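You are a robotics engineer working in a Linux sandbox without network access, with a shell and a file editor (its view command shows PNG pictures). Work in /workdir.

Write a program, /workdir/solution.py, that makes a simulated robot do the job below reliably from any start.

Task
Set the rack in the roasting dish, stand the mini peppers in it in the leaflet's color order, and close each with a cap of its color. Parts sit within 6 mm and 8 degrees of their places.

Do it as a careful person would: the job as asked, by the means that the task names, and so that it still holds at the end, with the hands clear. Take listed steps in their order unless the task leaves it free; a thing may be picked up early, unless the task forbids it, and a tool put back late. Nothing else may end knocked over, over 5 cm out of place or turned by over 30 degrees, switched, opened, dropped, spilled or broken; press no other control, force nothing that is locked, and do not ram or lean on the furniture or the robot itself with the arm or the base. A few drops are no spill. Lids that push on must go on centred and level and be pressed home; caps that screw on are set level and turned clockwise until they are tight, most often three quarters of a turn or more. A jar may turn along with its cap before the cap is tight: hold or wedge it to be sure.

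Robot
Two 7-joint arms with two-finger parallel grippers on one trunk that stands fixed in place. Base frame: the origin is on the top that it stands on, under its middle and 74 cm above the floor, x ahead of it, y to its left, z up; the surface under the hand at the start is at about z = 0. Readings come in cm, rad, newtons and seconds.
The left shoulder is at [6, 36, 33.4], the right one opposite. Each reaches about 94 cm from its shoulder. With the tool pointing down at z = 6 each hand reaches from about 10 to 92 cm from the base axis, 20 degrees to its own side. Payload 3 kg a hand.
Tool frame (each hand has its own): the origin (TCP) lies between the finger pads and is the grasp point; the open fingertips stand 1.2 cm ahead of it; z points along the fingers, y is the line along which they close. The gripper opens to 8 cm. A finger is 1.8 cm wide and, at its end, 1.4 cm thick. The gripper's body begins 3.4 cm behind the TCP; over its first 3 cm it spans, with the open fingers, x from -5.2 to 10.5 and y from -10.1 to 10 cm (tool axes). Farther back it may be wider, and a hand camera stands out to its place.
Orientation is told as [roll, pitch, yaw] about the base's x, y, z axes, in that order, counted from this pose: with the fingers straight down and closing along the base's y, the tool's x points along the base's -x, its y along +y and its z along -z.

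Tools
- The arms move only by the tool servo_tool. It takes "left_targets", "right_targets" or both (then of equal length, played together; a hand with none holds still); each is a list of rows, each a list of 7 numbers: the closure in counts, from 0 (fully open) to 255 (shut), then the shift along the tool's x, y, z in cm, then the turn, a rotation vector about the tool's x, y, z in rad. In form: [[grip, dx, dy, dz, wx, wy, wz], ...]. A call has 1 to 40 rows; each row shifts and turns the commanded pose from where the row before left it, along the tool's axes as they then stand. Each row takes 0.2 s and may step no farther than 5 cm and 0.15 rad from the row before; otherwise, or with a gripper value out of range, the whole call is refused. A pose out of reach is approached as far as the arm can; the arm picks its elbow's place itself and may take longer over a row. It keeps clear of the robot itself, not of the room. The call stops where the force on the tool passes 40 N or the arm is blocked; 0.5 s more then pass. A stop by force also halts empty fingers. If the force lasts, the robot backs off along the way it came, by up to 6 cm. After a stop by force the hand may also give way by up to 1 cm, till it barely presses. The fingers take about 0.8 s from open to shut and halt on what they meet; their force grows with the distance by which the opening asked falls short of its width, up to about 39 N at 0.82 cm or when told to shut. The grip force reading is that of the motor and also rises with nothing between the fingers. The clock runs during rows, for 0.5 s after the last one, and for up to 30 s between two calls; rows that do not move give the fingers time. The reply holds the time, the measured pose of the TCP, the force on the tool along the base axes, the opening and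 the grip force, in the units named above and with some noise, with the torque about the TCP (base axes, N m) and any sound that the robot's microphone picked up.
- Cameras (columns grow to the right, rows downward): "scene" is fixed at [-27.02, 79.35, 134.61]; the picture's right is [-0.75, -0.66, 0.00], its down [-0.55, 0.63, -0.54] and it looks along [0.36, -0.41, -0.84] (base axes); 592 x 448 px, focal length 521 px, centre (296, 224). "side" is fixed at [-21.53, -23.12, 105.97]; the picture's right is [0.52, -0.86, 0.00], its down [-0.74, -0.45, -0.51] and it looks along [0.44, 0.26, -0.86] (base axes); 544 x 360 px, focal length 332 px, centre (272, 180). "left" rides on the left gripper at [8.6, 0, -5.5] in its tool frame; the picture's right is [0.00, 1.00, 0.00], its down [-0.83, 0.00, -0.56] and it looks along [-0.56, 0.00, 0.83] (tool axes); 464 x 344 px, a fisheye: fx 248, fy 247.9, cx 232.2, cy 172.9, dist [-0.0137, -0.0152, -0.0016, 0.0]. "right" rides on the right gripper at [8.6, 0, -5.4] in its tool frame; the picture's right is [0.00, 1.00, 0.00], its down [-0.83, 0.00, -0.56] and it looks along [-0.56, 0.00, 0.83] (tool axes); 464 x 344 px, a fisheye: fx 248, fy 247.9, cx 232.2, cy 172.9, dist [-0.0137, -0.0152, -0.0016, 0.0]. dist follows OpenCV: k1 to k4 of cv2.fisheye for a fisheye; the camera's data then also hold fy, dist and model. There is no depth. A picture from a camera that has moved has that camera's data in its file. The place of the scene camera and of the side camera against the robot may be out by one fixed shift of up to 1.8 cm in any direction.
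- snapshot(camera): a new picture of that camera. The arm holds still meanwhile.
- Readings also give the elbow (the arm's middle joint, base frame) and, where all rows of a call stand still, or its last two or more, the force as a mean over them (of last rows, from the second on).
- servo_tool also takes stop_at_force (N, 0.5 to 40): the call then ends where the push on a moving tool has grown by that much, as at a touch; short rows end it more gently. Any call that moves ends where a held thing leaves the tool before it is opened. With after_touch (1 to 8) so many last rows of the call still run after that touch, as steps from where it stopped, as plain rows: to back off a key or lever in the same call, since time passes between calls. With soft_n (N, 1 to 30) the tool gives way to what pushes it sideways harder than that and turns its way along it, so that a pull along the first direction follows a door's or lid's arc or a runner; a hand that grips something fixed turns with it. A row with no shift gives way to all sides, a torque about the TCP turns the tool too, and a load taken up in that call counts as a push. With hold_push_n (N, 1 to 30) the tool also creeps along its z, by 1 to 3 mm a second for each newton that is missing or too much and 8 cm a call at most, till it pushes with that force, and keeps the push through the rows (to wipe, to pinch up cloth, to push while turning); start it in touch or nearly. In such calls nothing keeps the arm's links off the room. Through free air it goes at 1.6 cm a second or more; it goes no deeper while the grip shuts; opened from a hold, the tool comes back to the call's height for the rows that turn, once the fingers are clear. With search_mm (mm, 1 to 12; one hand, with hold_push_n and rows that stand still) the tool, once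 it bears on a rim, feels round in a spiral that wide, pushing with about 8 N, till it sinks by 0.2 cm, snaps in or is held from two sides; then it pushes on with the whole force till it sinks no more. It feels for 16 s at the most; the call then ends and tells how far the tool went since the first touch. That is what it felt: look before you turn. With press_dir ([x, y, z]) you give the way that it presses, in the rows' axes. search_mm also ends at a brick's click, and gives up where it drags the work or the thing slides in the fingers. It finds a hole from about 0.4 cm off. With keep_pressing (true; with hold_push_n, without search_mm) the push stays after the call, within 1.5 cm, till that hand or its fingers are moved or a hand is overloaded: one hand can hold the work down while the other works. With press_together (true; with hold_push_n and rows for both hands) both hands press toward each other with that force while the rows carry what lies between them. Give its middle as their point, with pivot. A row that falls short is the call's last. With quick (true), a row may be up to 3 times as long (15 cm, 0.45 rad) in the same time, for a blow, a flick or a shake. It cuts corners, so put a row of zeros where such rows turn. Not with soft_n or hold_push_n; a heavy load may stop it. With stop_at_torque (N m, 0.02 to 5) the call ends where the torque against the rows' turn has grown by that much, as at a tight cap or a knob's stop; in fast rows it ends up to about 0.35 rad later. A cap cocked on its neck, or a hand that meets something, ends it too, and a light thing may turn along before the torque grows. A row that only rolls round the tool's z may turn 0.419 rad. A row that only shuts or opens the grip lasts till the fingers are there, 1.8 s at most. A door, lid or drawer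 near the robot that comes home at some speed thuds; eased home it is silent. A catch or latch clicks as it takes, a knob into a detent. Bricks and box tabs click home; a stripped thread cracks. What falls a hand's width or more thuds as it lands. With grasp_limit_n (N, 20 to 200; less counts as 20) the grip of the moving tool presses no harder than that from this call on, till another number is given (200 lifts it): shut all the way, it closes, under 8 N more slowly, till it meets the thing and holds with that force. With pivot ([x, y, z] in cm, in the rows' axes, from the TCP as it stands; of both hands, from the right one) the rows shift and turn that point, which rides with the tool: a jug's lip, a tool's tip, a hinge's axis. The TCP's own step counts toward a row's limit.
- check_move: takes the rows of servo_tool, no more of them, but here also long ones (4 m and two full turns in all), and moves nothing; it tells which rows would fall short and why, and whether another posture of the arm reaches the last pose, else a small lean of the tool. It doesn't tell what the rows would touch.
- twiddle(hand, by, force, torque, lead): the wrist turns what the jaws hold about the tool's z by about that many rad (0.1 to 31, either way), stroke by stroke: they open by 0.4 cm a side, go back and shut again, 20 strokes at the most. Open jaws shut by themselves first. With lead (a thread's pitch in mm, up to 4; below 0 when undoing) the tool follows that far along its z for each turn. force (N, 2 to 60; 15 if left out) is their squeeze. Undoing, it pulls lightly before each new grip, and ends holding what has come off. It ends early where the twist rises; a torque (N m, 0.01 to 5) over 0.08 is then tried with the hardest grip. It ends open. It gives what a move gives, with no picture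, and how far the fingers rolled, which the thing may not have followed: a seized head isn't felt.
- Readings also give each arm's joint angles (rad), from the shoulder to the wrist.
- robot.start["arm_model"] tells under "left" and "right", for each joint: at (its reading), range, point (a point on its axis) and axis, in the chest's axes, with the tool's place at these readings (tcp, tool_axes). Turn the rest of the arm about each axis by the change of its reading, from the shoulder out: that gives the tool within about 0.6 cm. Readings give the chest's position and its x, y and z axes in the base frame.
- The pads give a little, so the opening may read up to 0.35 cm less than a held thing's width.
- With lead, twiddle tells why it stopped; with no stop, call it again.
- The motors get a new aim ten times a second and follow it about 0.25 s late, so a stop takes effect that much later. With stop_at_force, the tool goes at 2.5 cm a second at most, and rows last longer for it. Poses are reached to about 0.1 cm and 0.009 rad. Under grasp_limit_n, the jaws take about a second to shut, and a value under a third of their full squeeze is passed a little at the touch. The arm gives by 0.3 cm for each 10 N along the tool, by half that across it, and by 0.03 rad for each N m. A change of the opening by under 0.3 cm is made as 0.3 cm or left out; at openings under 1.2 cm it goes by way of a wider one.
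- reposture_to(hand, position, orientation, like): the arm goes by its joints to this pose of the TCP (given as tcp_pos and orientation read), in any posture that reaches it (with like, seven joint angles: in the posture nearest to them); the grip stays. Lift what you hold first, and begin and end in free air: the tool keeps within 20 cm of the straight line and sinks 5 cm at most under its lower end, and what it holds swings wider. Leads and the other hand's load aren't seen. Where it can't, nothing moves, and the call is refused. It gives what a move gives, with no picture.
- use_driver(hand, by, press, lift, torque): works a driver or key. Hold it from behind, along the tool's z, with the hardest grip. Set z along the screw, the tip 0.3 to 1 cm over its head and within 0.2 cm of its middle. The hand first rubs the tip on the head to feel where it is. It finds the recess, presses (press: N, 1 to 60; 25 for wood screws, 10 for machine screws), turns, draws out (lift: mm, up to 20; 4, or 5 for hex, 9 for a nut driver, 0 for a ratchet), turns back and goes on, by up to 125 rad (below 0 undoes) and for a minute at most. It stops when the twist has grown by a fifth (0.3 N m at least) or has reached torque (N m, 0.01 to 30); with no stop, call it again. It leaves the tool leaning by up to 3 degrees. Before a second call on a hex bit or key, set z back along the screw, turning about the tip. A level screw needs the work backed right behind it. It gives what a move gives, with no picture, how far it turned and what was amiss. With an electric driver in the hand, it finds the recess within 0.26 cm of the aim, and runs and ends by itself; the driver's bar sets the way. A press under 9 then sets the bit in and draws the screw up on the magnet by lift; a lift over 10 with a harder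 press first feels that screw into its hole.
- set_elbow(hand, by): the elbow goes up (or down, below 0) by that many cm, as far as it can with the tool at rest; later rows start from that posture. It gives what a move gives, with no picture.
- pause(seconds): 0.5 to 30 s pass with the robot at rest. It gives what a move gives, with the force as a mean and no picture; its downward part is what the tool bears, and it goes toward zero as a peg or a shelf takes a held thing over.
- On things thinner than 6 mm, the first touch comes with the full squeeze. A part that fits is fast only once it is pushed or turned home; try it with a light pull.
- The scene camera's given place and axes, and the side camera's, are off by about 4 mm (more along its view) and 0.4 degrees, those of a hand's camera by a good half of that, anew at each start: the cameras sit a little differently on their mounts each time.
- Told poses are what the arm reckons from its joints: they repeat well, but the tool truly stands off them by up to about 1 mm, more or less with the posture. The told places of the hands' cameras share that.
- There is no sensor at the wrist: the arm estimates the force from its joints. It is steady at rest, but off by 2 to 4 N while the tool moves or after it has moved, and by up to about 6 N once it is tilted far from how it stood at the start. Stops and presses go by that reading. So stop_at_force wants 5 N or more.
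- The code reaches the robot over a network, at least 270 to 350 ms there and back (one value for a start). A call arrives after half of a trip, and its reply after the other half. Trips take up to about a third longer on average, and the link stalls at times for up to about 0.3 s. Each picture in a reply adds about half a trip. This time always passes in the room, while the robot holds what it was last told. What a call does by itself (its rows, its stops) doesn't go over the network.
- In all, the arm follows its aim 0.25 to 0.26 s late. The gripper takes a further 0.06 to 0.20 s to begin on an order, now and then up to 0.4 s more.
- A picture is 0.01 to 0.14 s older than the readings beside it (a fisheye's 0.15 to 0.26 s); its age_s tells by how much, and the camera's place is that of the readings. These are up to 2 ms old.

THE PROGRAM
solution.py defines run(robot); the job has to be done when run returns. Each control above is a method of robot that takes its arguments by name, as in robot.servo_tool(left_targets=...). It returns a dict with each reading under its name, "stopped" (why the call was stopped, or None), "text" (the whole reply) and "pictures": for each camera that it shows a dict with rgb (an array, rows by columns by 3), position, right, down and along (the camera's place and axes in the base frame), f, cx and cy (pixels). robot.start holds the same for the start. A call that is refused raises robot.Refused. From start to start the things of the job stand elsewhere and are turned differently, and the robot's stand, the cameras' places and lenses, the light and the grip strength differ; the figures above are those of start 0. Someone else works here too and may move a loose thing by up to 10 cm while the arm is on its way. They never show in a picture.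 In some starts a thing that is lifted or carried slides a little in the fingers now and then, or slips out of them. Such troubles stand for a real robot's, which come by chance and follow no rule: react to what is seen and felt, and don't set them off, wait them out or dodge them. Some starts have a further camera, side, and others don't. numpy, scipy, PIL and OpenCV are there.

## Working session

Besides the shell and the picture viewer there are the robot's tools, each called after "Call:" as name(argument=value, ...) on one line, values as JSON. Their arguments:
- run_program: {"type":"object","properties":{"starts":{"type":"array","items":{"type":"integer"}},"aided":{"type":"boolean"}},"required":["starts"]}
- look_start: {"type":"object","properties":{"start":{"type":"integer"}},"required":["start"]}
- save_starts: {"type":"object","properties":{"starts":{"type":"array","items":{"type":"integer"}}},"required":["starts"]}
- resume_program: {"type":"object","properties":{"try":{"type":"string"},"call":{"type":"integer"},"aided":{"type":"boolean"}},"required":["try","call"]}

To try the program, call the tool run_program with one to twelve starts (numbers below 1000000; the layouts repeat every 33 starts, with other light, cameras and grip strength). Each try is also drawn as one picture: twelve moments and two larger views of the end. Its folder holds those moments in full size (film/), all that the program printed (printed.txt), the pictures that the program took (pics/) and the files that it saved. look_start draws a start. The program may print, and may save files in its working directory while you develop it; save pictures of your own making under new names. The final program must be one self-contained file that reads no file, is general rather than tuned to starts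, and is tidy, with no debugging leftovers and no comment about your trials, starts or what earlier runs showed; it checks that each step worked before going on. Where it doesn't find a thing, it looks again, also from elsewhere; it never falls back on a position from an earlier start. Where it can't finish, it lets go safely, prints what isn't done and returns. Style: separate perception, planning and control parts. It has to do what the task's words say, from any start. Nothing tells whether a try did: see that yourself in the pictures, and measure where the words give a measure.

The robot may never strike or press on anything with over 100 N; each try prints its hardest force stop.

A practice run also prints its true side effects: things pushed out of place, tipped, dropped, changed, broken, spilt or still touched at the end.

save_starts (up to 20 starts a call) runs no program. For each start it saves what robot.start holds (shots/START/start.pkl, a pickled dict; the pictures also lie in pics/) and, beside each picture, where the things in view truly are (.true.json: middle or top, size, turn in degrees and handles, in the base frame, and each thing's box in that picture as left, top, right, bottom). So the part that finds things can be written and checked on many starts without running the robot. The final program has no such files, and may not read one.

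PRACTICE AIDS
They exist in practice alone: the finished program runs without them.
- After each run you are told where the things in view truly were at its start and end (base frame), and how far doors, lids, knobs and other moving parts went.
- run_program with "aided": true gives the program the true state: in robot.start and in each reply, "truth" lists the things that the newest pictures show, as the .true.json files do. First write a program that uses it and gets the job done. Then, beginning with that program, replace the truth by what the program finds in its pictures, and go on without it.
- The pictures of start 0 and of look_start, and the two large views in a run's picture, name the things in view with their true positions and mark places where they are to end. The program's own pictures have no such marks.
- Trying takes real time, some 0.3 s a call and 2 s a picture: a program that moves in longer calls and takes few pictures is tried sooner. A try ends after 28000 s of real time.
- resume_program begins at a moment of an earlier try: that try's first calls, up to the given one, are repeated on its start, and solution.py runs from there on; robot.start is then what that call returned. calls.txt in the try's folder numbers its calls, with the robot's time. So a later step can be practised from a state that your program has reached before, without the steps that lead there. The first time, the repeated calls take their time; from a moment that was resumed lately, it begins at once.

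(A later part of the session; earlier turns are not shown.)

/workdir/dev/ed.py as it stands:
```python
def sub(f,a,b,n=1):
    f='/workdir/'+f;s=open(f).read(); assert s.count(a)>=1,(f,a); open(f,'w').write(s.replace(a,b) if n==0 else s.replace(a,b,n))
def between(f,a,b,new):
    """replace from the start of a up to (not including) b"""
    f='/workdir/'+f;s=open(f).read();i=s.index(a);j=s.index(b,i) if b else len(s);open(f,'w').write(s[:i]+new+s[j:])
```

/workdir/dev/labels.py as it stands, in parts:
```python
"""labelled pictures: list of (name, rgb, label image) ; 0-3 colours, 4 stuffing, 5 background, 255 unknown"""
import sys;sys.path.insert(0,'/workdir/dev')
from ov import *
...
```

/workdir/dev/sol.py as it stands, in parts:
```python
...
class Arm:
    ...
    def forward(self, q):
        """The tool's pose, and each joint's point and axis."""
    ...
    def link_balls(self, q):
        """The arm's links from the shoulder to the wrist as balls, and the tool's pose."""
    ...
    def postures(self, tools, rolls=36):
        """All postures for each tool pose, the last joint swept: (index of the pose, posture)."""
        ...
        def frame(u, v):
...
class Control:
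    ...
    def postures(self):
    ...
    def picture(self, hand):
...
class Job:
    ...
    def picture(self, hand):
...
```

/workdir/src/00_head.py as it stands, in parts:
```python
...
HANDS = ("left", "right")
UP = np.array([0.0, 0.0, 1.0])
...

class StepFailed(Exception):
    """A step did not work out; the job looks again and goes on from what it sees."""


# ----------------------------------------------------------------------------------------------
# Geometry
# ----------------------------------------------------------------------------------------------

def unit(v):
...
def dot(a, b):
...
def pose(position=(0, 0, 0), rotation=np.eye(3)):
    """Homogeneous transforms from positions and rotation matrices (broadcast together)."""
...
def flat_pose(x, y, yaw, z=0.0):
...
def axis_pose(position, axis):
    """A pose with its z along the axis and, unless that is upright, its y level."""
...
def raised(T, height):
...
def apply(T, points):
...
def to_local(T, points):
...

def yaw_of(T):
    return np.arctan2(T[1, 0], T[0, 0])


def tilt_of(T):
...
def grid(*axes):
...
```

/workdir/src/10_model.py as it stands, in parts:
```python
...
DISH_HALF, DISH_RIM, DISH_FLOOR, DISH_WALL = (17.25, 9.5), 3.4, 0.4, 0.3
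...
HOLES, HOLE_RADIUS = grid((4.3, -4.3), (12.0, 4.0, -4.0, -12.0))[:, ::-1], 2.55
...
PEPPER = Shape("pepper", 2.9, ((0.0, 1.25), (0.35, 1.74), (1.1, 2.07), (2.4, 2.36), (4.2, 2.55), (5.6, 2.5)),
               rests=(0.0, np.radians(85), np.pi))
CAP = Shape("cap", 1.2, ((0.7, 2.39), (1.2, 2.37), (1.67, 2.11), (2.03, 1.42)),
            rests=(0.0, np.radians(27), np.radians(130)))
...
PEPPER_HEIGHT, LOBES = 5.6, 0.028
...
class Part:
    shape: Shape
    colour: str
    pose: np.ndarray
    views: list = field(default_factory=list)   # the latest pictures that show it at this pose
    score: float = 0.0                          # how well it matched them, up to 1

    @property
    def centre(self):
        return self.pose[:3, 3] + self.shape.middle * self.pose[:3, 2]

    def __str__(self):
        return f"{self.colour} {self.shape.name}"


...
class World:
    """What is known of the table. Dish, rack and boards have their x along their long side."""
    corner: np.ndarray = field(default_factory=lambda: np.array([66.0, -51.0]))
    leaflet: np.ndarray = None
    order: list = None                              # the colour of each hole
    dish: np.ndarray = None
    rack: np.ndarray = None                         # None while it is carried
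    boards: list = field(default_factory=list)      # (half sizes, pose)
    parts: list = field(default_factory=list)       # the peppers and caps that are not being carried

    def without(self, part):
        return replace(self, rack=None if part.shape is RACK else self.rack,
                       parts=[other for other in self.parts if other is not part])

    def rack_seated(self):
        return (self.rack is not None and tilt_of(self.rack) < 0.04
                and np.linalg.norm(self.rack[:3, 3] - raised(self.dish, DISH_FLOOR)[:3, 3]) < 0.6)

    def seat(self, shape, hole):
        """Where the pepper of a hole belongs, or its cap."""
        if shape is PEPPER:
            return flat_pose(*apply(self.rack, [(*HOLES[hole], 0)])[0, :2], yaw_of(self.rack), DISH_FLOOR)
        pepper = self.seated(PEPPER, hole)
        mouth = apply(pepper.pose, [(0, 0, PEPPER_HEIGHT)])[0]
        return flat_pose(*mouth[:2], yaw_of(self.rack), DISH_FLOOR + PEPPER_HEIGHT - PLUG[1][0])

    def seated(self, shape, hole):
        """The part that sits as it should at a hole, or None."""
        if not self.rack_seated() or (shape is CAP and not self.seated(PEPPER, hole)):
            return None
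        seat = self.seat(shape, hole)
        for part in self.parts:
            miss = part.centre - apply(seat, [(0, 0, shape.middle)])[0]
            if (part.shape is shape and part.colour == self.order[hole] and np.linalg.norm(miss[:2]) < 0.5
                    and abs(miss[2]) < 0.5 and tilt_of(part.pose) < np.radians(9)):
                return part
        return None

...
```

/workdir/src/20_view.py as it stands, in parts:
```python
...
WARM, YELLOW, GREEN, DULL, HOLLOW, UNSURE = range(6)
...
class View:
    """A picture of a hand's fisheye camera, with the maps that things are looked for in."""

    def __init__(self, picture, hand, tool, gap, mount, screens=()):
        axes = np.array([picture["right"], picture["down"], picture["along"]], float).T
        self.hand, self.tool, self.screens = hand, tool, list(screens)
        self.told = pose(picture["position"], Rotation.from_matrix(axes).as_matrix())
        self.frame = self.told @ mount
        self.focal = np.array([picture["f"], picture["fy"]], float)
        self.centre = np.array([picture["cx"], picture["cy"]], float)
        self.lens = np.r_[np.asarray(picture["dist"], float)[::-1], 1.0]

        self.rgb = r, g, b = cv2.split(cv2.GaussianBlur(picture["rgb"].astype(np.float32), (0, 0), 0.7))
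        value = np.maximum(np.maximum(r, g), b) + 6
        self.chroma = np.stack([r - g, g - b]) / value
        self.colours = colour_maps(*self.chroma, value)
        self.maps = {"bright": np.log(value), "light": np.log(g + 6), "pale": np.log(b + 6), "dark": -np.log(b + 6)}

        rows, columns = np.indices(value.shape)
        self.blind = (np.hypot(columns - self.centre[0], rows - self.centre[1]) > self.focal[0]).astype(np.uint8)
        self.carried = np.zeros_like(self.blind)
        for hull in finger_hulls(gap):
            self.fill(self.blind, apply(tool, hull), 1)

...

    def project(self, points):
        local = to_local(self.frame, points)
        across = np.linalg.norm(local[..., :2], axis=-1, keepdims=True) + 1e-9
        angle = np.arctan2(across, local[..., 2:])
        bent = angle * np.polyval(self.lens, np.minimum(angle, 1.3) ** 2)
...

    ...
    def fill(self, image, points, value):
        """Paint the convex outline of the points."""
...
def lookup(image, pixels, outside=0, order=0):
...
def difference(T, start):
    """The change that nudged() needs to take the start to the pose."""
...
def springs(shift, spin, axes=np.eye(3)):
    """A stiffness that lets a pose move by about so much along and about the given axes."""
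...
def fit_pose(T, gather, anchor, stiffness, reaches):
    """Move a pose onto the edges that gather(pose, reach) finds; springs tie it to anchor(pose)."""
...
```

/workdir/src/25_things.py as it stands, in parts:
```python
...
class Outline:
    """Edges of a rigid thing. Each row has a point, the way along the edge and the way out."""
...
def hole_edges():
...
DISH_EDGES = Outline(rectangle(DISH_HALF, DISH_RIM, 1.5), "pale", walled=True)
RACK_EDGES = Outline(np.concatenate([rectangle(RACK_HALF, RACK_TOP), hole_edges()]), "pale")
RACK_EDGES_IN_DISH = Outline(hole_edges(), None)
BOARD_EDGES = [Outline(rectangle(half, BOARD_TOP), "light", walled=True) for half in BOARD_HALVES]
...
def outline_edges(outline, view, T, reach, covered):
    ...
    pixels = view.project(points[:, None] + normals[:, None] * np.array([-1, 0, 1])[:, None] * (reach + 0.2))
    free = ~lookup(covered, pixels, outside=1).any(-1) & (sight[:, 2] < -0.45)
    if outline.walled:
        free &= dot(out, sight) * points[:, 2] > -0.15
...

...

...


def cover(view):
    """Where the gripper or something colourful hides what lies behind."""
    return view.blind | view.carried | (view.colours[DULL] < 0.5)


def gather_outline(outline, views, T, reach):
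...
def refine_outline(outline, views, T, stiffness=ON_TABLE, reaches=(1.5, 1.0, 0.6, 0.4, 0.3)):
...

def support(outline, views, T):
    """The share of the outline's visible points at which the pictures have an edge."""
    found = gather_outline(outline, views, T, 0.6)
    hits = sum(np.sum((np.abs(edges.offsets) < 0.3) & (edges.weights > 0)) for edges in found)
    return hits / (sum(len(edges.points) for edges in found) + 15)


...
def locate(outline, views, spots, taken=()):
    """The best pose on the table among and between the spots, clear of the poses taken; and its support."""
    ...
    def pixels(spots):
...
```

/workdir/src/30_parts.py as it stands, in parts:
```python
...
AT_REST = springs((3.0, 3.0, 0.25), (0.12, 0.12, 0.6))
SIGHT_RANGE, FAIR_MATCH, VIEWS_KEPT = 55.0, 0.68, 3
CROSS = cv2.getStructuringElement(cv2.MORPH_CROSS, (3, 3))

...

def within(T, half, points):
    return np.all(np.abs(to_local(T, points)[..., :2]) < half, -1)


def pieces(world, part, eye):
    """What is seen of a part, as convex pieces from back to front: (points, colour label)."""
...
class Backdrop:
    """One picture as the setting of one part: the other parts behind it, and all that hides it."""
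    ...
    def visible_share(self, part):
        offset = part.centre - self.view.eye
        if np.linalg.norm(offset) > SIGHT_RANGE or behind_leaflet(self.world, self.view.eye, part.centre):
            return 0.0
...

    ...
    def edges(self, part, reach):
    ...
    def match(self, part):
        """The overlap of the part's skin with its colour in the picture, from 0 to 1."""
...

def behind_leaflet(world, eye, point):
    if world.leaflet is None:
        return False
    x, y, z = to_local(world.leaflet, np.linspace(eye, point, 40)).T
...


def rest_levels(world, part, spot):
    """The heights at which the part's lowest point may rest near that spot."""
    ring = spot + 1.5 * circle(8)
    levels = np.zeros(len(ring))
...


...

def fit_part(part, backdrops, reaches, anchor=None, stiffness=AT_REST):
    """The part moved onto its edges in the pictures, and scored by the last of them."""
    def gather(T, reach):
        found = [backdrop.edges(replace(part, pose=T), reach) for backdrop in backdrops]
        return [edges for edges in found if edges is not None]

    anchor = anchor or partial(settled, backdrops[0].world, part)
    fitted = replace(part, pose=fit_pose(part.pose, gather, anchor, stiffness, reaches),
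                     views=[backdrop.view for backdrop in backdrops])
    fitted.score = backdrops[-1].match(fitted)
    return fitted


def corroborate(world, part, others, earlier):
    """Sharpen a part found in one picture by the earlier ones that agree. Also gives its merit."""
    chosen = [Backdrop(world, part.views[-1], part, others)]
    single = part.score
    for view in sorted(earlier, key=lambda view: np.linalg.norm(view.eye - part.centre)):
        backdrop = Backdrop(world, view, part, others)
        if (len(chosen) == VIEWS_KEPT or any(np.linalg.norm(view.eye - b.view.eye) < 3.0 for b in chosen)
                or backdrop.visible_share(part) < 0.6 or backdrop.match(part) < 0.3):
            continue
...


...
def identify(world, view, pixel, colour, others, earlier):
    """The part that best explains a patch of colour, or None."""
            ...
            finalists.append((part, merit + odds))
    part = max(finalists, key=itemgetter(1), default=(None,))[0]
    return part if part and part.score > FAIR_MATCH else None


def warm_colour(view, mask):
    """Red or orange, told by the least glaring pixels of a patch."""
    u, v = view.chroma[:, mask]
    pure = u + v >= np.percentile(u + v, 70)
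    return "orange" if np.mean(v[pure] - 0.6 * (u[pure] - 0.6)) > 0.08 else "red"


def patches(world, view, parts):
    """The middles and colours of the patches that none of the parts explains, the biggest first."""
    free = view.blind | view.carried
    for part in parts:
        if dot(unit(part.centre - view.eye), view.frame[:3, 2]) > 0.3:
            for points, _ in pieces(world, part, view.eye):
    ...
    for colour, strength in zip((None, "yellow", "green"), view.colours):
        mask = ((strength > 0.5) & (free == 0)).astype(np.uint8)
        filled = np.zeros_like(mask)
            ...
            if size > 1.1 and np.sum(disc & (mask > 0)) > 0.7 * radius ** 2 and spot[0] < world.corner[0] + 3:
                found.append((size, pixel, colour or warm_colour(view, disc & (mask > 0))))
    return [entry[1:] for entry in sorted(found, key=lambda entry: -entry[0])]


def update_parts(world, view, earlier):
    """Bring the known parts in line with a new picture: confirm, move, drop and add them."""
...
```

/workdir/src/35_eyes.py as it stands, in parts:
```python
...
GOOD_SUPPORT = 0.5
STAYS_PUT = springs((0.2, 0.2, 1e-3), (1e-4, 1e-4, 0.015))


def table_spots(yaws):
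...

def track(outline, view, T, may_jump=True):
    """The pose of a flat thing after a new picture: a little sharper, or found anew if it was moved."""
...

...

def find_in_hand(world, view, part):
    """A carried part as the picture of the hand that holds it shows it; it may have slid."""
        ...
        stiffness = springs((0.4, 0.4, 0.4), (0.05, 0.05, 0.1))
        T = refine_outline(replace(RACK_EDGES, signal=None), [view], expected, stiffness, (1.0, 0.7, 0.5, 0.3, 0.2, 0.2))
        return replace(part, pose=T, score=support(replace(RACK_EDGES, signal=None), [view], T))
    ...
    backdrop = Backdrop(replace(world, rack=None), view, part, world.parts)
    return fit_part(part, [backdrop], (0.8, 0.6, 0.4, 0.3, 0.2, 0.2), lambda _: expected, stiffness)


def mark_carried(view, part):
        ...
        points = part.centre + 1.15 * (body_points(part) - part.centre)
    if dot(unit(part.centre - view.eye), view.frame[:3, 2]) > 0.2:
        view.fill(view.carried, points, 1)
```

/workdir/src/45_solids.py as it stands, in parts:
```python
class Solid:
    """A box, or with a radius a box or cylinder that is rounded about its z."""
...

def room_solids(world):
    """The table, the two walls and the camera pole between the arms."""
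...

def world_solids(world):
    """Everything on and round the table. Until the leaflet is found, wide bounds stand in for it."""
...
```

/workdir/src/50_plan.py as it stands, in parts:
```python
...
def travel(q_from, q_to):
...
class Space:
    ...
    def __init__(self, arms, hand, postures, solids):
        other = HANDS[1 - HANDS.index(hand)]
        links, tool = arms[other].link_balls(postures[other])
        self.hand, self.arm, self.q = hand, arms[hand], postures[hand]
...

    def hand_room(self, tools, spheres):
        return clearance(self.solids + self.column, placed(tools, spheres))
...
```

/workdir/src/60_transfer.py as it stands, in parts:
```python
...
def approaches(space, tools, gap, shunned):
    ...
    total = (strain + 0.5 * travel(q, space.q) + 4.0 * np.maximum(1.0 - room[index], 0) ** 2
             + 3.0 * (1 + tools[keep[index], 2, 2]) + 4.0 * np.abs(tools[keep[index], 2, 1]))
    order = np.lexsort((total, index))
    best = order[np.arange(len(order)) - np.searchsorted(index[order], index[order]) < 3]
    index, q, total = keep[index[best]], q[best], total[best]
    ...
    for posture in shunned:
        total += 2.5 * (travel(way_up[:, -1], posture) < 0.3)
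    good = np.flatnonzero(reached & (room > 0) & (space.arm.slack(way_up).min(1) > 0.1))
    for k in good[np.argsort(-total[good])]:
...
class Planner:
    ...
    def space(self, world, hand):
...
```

View /workdir/view/a.png

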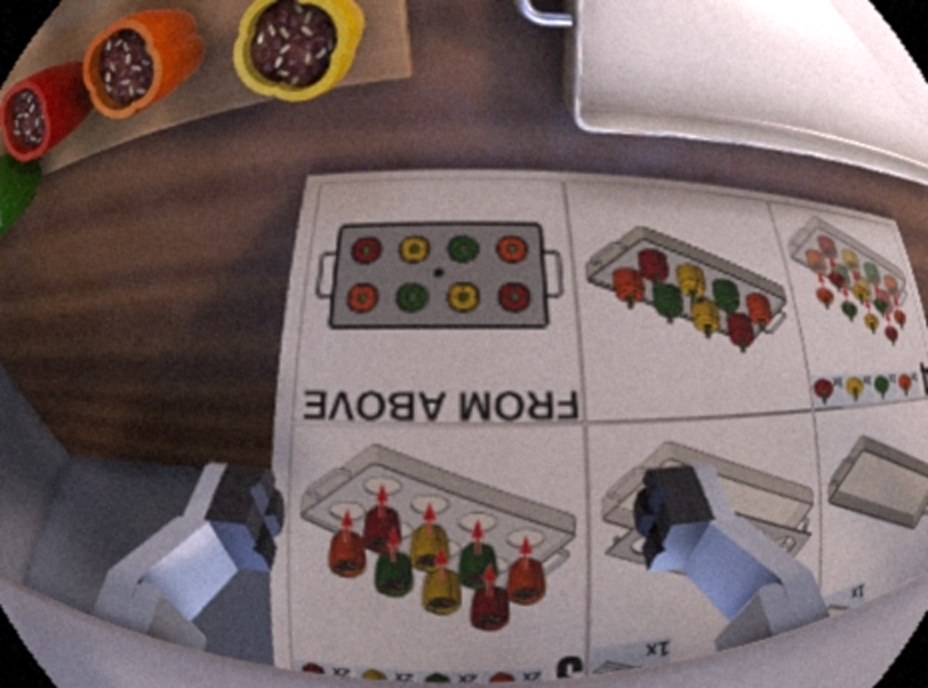

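```bash
cd /workdir && export OMP_NUM_THREADS=1 && cp -r src /tmp/src_before_fix && cat > /tmp/p1.py <<'E'
import sys;sys.path.insert(0,'/workdir/dev')
from ed import *
# ---- model
sub('src/10_model.py','''    score: float = 0.0                          # how well it matched them, up to 1

    @property''','''    score: float = 0.0                          # how well it matched them, up to 1
    tint: float = 0.0                           # the evidence that it is orange rather than red

    @property''')
sub('src/10_model.py','''    def __str__(self):
        return f"{self.colour} {self.shape.name}"
''','''    def add_tint(self, tint):
        self.tint += tint
        if self.colour in ("red", "orange"):
            self.colour = "orange" if self.tint > 0 else "red"

    def __str__(self):
        return f"{self.colour} {self.shape.name}"
''')
sub('src/10_model.py','''    parts: list = field(default_factory=list)       # the peppers and caps that are not being carried
''','''    parts: list = field(default_factory=list)       # the peppers and caps that are not being carried
    doubts: set = field(default_factory=set)        # "dish" or "rack", if it may have been moved
''')
between('src/10_model.py','    def rack_seated(self):','    def seat(self','''    def rack_seated(self):
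        if self.rack is None:
            return False
        miss = to_local(self.dish, self.rack[:3, 3]) - DISH_FLOOR * UP
        return np.all(np.abs(miss) < (0.9, 0.9, 0.3)) and tilt_of(self.rack) < 0.02

    def in_dish(self, part):
        return within(self.dish, DISH_HALF, part.centre)

    def in_a_hole(self, part):
        """Whether the part is a pepper that stands on the dish's floor in one of the rack's holes."""
        return (part.shape is PEPPER and self.rack_seated() and tilt_of(part.pose) < 0.25
                and part.pose[2, 3] < DISH_FLOOR + 1.0
                and np.linalg.norm(to_local(self.rack, part.centre)[:2] - HOLES, axis=1).min() < 1.2)

    def is_capped(self, part):
        return part.shape is PEPPER and any(
            cap.shape is CAP and np.linalg.norm(to_local(part.pose, cap.centre) - (PEPPER_HEIGHT + 0.5) * UP) < 2.0
            for cap in self.parts)

''')
sub('src/10_model.py','''        seat = self.seat(shape, hole)
        for part in self.parts:
            miss = part.centre - apply(seat, [(0, 0, shape.middle)])[0]
            if (part.shape is shape and part.colour == self.order[hole] and np.linalg.norm(miss[:2]) < 0.5
                    and abs(miss[2]) < 0.5 and tilt_of(part.pose) < np.radians(9)):
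''','''        seat = self.seat(shape, hole)
        play = 0.9 if shape is PEPPER else 0.6
        for part in self.parts:
            miss = part.centre - apply(seat, [(0, 0, shape.middle)])[0]
            if (part.shape is shape and part.colour == self.order[hole] and np.linalg.norm(miss[:2]) < play
                    and abs(miss[2]) < 0.5 and tilt_of(part.pose) < np.radians(8)):
''')
sub('src/00_head.py','''def yaw_of(T):''','''def within(T, half, points):
    return np.all(np.abs(to_local(T, points)[..., :2]) < half, -1)


def yaw_of(T):''')
sub('src/30_parts.py','''def within(T, half, points):
    return np.all(np.abs(to_local(T, points)[..., :2]) < half, -1)


''','')
# ---- view
sub('src/20_view.py','''        self.carried = np.zeros_like(self.blind)
''','''        self.carried, self.crowded = np.zeros_like(self.blind), np.zeros_like(self.blind)
''')
sub('src/20_view.py','''    def project(self, points):''','''    def faces(self, point):
        return dot(unit(point - self.eye), self.frame[:3, 2]) > 0.25

    def screened(self, points):
        """Whether one of the solids that the picture was told of hides each point."""
        rays = np.linspace(self.eye, points, 16)[1:-1]
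        return np.any([solid.distance(rays).min(0) < 1.0 for solid in self.screens], axis=0)

    def project(self, points):''')
sub('src/20_view.py','''    """A picture of a hand's fisheye camera, with the maps that things are looked for in."""
''','''    """A picture of a hand's fisheye camera, with the maps that things are looked for in.

    Its masks tell where it shows the gripper (blind), a carried part and other parts (crowded).
    """
''')
# ---- things
sub('src/25_things.py','''    free = ~lookup(covered, pixels, outside=1).any(-1) & (sight[:, 2] < -0.45)
''','''    free = ~lookup(covered, pixels, outside=1).any(-1) & (sight[:, 2] < -0.45) & ~view.screened(points)
''')
sub('src/25_things.py','return view.blind | view.carried | (view.colours[DULL] < 0.5)','return view.blind | view.carried | view.crowded | (view.colours[DULL] < 0.5)')
sub('src/25_things.py','''def support(outline, views, T):
    """The share of the outline's visible points at which the pictures have an edge."""
    found = gather_outline(outline, views, T, 0.6)
    hits = sum(np.sum((np.abs(edges.offsets) < 0.3) & (edges.weights > 0)) for edges in found)
    return hits / (sum(len(edges.points) for edges in found) + 15)
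''','''def tally(outline, views, T):
    """At how many of the outline's points the pictures have an edge, and how many are in sight."""
    found = gather_outline(outline, views, T, 0.6)
    return (sum(np.sum((np.abs(edges.offsets) < 0.3) & (edges.weights > 0)) for edges in found),
            sum(len(edges.points) for edges in found))


def support(outline, views, T):
    hits, in_sight = tally(outline, views, T)
    return hits / (in_sight + 15)
''')
sub('src/25_things.py','RACK_EDGES_IN_DISH = Outline(hole_edges(), None)','RACK_EDGES_ANYWHERE, RACK_EDGES_IN_DISH = Outline(RACK_EDGES.edges, None), Outline(hole_edges(), None)')
# ---- parts
sub('src/30_parts.py','''SIGHT_RANGE, FAIR_MATCH, VIEWS_KEPT = 55.0, 0.68, 3
''','''IN_A_HOLE = springs((3.0, 3.0, 0.02), (0.005, 0.005, 0.6))
NO_MATCH, FAIR_MATCH, GOOD_MATCH = 0.3, 0.68, 0.8
SIGHT_RANGE, VIEWS_KEPT = 55.0, 3
''')
sub('src/30_parts.py','behind_leaflet(self.world, self.view.eye, part.centre)','self.view.screened(part.centre)')
between('src/30_parts.py','''

def behind_leaflet''','''

def rest_levels''','''
    def tint(self, part):
        """Above 0 for an orange skin and below for a red one, told by its least glaring pixels."""
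        skin = np.zeros_like(self.hidden)
        for points, label in pieces(self.world, part, self.view.eye):
            self.view.fill(skin, points, label == WARM)
        u, v = self.view.chroma[:, skin > self.hidden]
        if len(u) < 50:
            return 0.0
        pure = u + v >= np.percentile(u + v, 70)
        return np.clip(np.mean(v[pure] - 0.6 * (u[pure] - 0.6)) - 0.08, -0.1, 0.1) * min(len(u), 1500)
''')
between('src/30_parts.py','def fit_part(','def corroborate','''def fit_part(part, backdrops, reaches, anchor=None, stiffness=AT_REST):
    """The part moved onto its edges in the pictures, and scored by the last of them."""
    def gather(T, reach):
        found = [backdrop.edges(replace(part, pose=T), reach) for backdrop in backdrops]
        return [edges for edges in found if edges is not None]

    def standing(T):
        return flat_pose(*T[:2, 3], yaw_of(T), DISH_FLOOR)

    world = backdrops[0].world
    if anchor is None:
        anchor, stiffness = (standing, IN_A_HOLE) if world.in_a_hole(part) else (partial(settled, world, part), stiffness)
    fitted = replace(part, pose=fit_pose(part.pose, gather, anchor, stiffness, reaches),
                     views=[backdrop.view for backdrop in backdrops])
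    fitted.score = backdrops[-1].match(fitted)
    return fitted


''')
sub('src/30_parts.py','backdrop.match(part) < 0.3):','backdrop.match(part) < NO_MATCH):')
between('src/30_parts.py','''    part = max(finalists''','def patches','''    part = max(finalists, key=itemgetter(1), default=(None,))[0]
    if part is None or part.score < FAIR_MATCH:
        return None
    part.add_tint(backdrop.tint(part))
    return part


def mark(view, mask, world, parts):
    """Paint the parts, a little enlarged, into a mask of the picture."""
    for part in parts:
        for points, _ in pieces(world, part, view.eye) if view.faces(part.centre) else ():
            view.fill(mask, points + 0.12 * (points - points.mean(0)), 1)
    return mask


''')
between('src/30_parts.py','''    free = view.blind | view.carried
    for part in parts:''','''        mask = ((strength''','''    taken, found = mark(view, view.blind | view.carried, world, parts), []
    for colour, strength in zip(("red", "yellow", "green"), view.colours):
''')
sub('src/30_parts.py','(free == 0)','(taken == 0)')
sub('src/30_parts.py','found.append((size, pixel, colour or warm_colour(view, disc & (mask > 0))))','found.append((size, pixel, colour))')
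between('src/30_parts.py','def update_parts',None,'''def review(world, view, part, earlier):
    """Hold a known part against a new picture, and sharpen its pose. Gives whether it is still there."""
    others = world.without(part).parts
    backdrop = Backdrop(world, view, part, others)
    if backdrop.visible_share(part) < 0.7 or world.is_capped(part):
        return True
    distance = np.linalg.norm(view.eye - part.centre)
    seen_closer = any(1.5 * np.linalg.norm(old.eye - part.centre) < distance for old in part.views[-1:])
    fresh = fit_part(part, [backdrop], (0.8, 0.5, 0.4, 0.3))
    if fresh.score >= max(FAIR_MATCH, min(part.score, 0.85) - 0.12):
        if not (seen_closer and len(part.views) > 1):
            fresh = corroborate(world, fresh, others, part.views)[0]
            part.pose, part.views, part.score = fresh.pose, fresh.views, fresh.score
        part.add_tint(backdrop.tint(fresh))
        return True
    if fresh.score < NO_MATCH:
        return False
    rival = identify(world, view, view.project(fresh.centre), part.colour, others, [*earlier, *part.views])
    if rival and rival.score > max(fresh.score + 0.1, GOOD_MATCH) and not seen_closer:
        part.shape, part.pose, part.views, part.score = rival.shape, rival.pose, rival.views, rival.score
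    else:
        part.score += (0.2 if seen_closer else 0.5) * (fresh.score - part.score)
    return part.score > FAIR_MATCH - 0.08


def update_parts(world, view, earlier, dish_confirmed=True):
    """Bring the known parts in line with a new picture: confirm, move, drop and add them."""
    for part in sorted(world.parts, key=lambda part: np.linalg.norm(part.centre - view.eye)):
        if review(world, view, part, earlier):
            continue
        if world.in_dish(part) and not dish_confirmed:
            world.doubts.add("dish")
            return
        world.parts.remove(part)
        earlier = [*earlier, *part.views]
    for pixel, colour in patches(world, view, world.parts):
        part = identify(world, view, pixel, colour, world.parts, earlier)
        rivals = [other for other in world.parts if part and overlap(part, other)]
        if part and all(part.score > rival.score and not world.is_capped(rival) for rival in rivals):
            world.parts = [other for other in world.parts if other not in rivals] + [part]


def overlap(part, other):
    return np.linalg.norm(part.centre - other.centre) < (3.8 if part.shape is other.shape is PEPPER else 2.3)


''')
# ---- eyes
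between('src/35_eyes.py','def track(','def find_in_hand','''def sighting(outline, view, T, enough):
    """The pose as a new picture sharpens it, and whether the picture confirms it (None: can't tell)."""
    distance = np.linalg.norm(T[:3, 3] - view.eye)
    if distance > 48.0 or tally(outline, [view], T)[1] < 25:
        return T, None
    sharper = refine_outline(outline, [view], T, STAYS_PUT, (0.6, 0.4, 0.3))
    hits, in_sight = tally(outline, [view], sharper)
    if hits < enough * in_sight:
        return T, False if distance < 40.0 else None
    return sharper if distance < 40.0 else T, True


def update_furnishings(world, view):
    """Sharpen dish and rack by a picture, or doubt them. Gives whether it shows the dish unmoved."""
    mark(view, view.crowded, world, world.parts)
    seated, verdicts = world.rack_seated(), {}
    world.dish, verdicts["dish"] = sighting(DISH_EDGES, view, world.dish, 0.55)
    if world.rack is not None:
        world.rack, verdicts["rack"] = sighting(RACK_EDGES_IN_DISH if seated else RACK_EDGES_ANYWHERE,
                                                view, world.rack, 0.7)
    if seated and verdicts["rack"]:
        return True
    world.doubts |= {name for name, verdict in verdicts.items() if verdict is False}
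    return bool(verdicts["dish"])


def spots_round(T):
    return grid(np.arange(-12, 13, 1.5), np.arange(-12, 13, 1.5), np.radians(np.arange(-30, 31, 6))) + (*T[:2, 3], yaw_of(T))


def shift_between(T, other):
    """About how far the ends of a long thing lie apart at two poses."""
    return np.linalg.norm(difference(T, other) * (1, 1, 1, 15, 15, 15))


def find_dish_again(world, view):
    """Find the dish near its last place; what is in it has gone along. Gives whether it had stayed."""
    view.crowded[:] = 0
    stayed = refine_outline(DISH_EDGES, [view], world.dish, STAYS_PUT, (0.6, 0.4, 0.3))
    dish, share = locate(DISH_EDGES, [view], spots_round(world.dish))
    if share < support(DISH_EDGES, [view], stayed) + 0.1:
        dish, share = stayed, support(DISH_EDGES, [view], stayed)
    if share < GOOD_SUPPORT:
        return False
    moved, move = shift_between(dish, world.dish) > 0.6, dish @ np.linalg.inv(world.dish)
    if moved:
        world.rack = move @ world.rack if world.rack_seated() else world.rack
        for part in filter(world.in_dish, world.parts):
            part.pose, part.views = move @ part.pose, []
    world.dish = dish
    return not moved


def find_rack_again(world, view):
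    """Find the rack near its last place, be it on something. Gives whether it had stayed."""
    if any(map(world.in_a_hole, world.parts)):
        return find_dish_again(world, view)
    x, y, yaw = *world.rack[:2, 3], yaw_of(world.rack)
    starts = [world.rack, locate(RACK_EDGES, [view], spots_round(world.rack))[0], raised(world.dish, DISH_FLOOR)]
    starts += [flat_pose(x + dx, y + dy, yaw, z) for dx, dy, z in grid((-2, 0, 2), (-2, 0, 2), (0.5, 3.0))]
    fits = [refine_outline(RACK_EDGES_ANYWHERE, [view], T, ANYHOW, (1.5, 1.5, 1.0, 0.7, 0.5, 0.3))
            for T in starts if T is not None]
    rack = max(fits, key=partial(support, RACK_EDGES_ANYWHERE, [view]))
    if support(RACK_EDGES_ANYWHERE, [view], rack) < GOOD_SUPPORT:
        return False
    if tilt_of(rack) < 0.03 and rack[2, 3] < 0.9:
        level = DISH_FLOOR * within(world.dish, (2.0, 2.0), rack[:3, 3])
        rack = refine_outline(RACK_EDGES_ANYWHERE, [view], flat_pose(*rack[:2, 3], yaw_of(rack), level))
    moved, world.rack = shift_between(rack, world.rack) > 0.8, rack
    return not moved


''')
sub('src/35_eyes.py','''STAYS_PUT = springs((0.2, 0.2, 1e-3), (1e-4, 1e-4, 0.015))
''','''STAYS_PUT = springs((0.2, 0.2, 1e-3), (1e-4, 1e-4, 0.015))
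ANYHOW = springs((5.0, 5.0, 2.0), (0.15, 0.15, 0.3))
''')
sub('src/35_eyes.py','replace(RACK_EDGES, signal=None)','RACK_EDGES_ANYWHERE',0)
sub('src/35_eyes.py','''    return fit_part(part, [backdrop], (0.8, 0.6, 0.4, 0.3, 0.2, 0.2), lambda _: expected, stiffness)
''','''    seen = fit_part(part, [backdrop], (0.8, 0.6, 0.4, 0.3, 0.2, 0.2), lambda _: expected, stiffness)
    seen.add_tint(backdrop.tint(seen) * (seen.score > FAIR_MATCH))
    return seen
''')
sub('src/35_eyes.py','    if dot(unit(part.centre - view.eye), view.frame[:3, 2]) > 0.2:','    if view.faces(part.centre):')
# ---- solids
between('src/45_solids.py','def room_solids','def world_solids','''def pole_solids():
    """The camera pole between the arms, and its clamp."""
    return [Solid(axis_pose((0.8, 0, 0), (-0.185, 0, 1)), (0, 0, 55), (0, 0, 55), 3.5),
            Solid(pose(), (-1, 0, 5.5), (3, 0, 5.5), 5.0)]


def room_solids(world):
    """The table, the two walls and the pole."""
    wall_x, wall_y = world.corner
    return [Solid(pose(), (0, 0, -50), (300, 300, 50)),
            Solid(pose(), (wall_x + 50, 0, 0), (50, 300, 300)),
            Solid(pose(), (0, wall_y - 50, 0), (300, 50, 300))] + pole_solids()


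def base_solids(arm):
    """An arm's column and, second, the wider zone round its foot that the robot keeps out of."""
    foot = pose((*arm.shoulder[:2], 0))
    return [Solid(foot, (0, 0, 15), (0, 0, 15), 6.5), Solid(foot, (0, 0, 7.7), (0, 0, 7.7), 10.7),
            Solid(foot, (-5, 0, 1.5), (6, 5, 1.5), 4.8)]


def arm_solids(arm, q):
    links, tool = arm.link_balls(q)
    return ([Solid(pose(), ball[:3], (0, 0, 0.85 * ball[3]), ball[3]) for ball in links]
            + [Solid(tool, (3.0, 0, -7.5), (8.3, 10.4, 8.8))])


def screen_solids(arms, hand, postures):
    """The parts of the robot that may stand in the sight of a hand's camera."""
    other = other_hand(hand)
    return arm_solids(arms[other], postures[other]) + [base_solids(arm)[0] for arm in arms.values()] + pole_solids()


''')
sub('src/00_head.py','''class StepFailed(Exception):
    """A step did not work out; the job looks again and goes on from what it sees."""
''','''class StepFailed(Exception):
    """A step did not work out; the job looks again and goes on from what it sees."""


def other_hand(hand):
    return HANDS[1 - HANDS.index(hand)]
''')
between('src/50_plan.py','''        other = HANDS[1 - HANDS.index(hand)]
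        links, tool = arms''','''    def hand_room''','''        other = other_hand(hand)
        self.hand, self.arm, self.q = hand, arms[hand], postures[hand]
        self.column = base_solids(self.arm)
        self.solids = solids + base_solids(arms[other]) + arm_solids(arms[other], postures[other])

''')
sub('src/60_transfer.py','''             + 3.0 * (1 + tools[keep[index], 2, 2]) + 4.0 * np.abs(tools[keep[index], 2, 1]))
''','''             + 3.0 * (1 + tools[keep[index], 2, 2]) + 4.0 * np.abs(tools[keep[index], 2, 1])
             + 0.03 * np.maximum(-np.sign(space.arm.shoulder[1]) * tools[keep[index], 1, 3], 0))
''')
sub('src/60_transfer.py','''        total += 2.5 * (travel(way_up[:, -1], posture) < 0.3)
''','''        tool = space.arm.forward(posture)[0]
        alike = (np.abs(dot(above[:, :3, 1], tool[:3, 1])) > 0.9) & (dot(above[:, :3, 2], tool[:3, 2]) > 0.9)
        total += 2.5 * (alike & (np.linalg.norm(above[:, :3, 3] - tool[:3, 3], axis=1) < 2.5))
        total += 2.5 * (travel(way_up[:, -1], posture) < 0.4)
''')
E
python3 /tmp/p1.py && cat dev/t1.py | head -60
```

```text
import sys;sys.path.insert(0,'dev')
from kin import *; from base import *
st=pickle.load(open('shots/6/start.pkl','rb'))
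np.set_printoptions(precision=2,suppress=True,linewidth=160)
K=Kin(st,'right');L=Kin(st,'left')
print(L.fk([0.377, -0.323, 0.093, 2.69, 0.211, 1.096, 0.328])[:2])
print(K.fk(np.zeros(7)))
for p in [(21,-38,5),(16,-24,4),(11,-17,4),(14,-23,4),(15,-27,4),(18,-42,4),(18,-32,5),(19,-26,5),(14,-52,3)]:
    d=np.array(p[:2])-[6,-36]; az=np.degrees(np.arctan2(d[1],d[0]))
    for pitch in (0,10,20,30,40):
        q0=np.array([np.radians(az),0,0,2.8,0,0.5,0])
        q=K.ik(np.array(p,float),down(az,pitch),q0)
        if q is not None:
            print(p,'r=%.1f'%np.linalg.norm(d),'pitch',pitch,q,K.fk(q)[2][[3,4,6]].ravel());break
    q=L.ik(np.array(p,float),down(-80,0),[1.3,0.8,0,1.2,0,1,0])
    print('    left',q, None if q is None else L.fk(q)[2][[3,4,6]].ravel())
```

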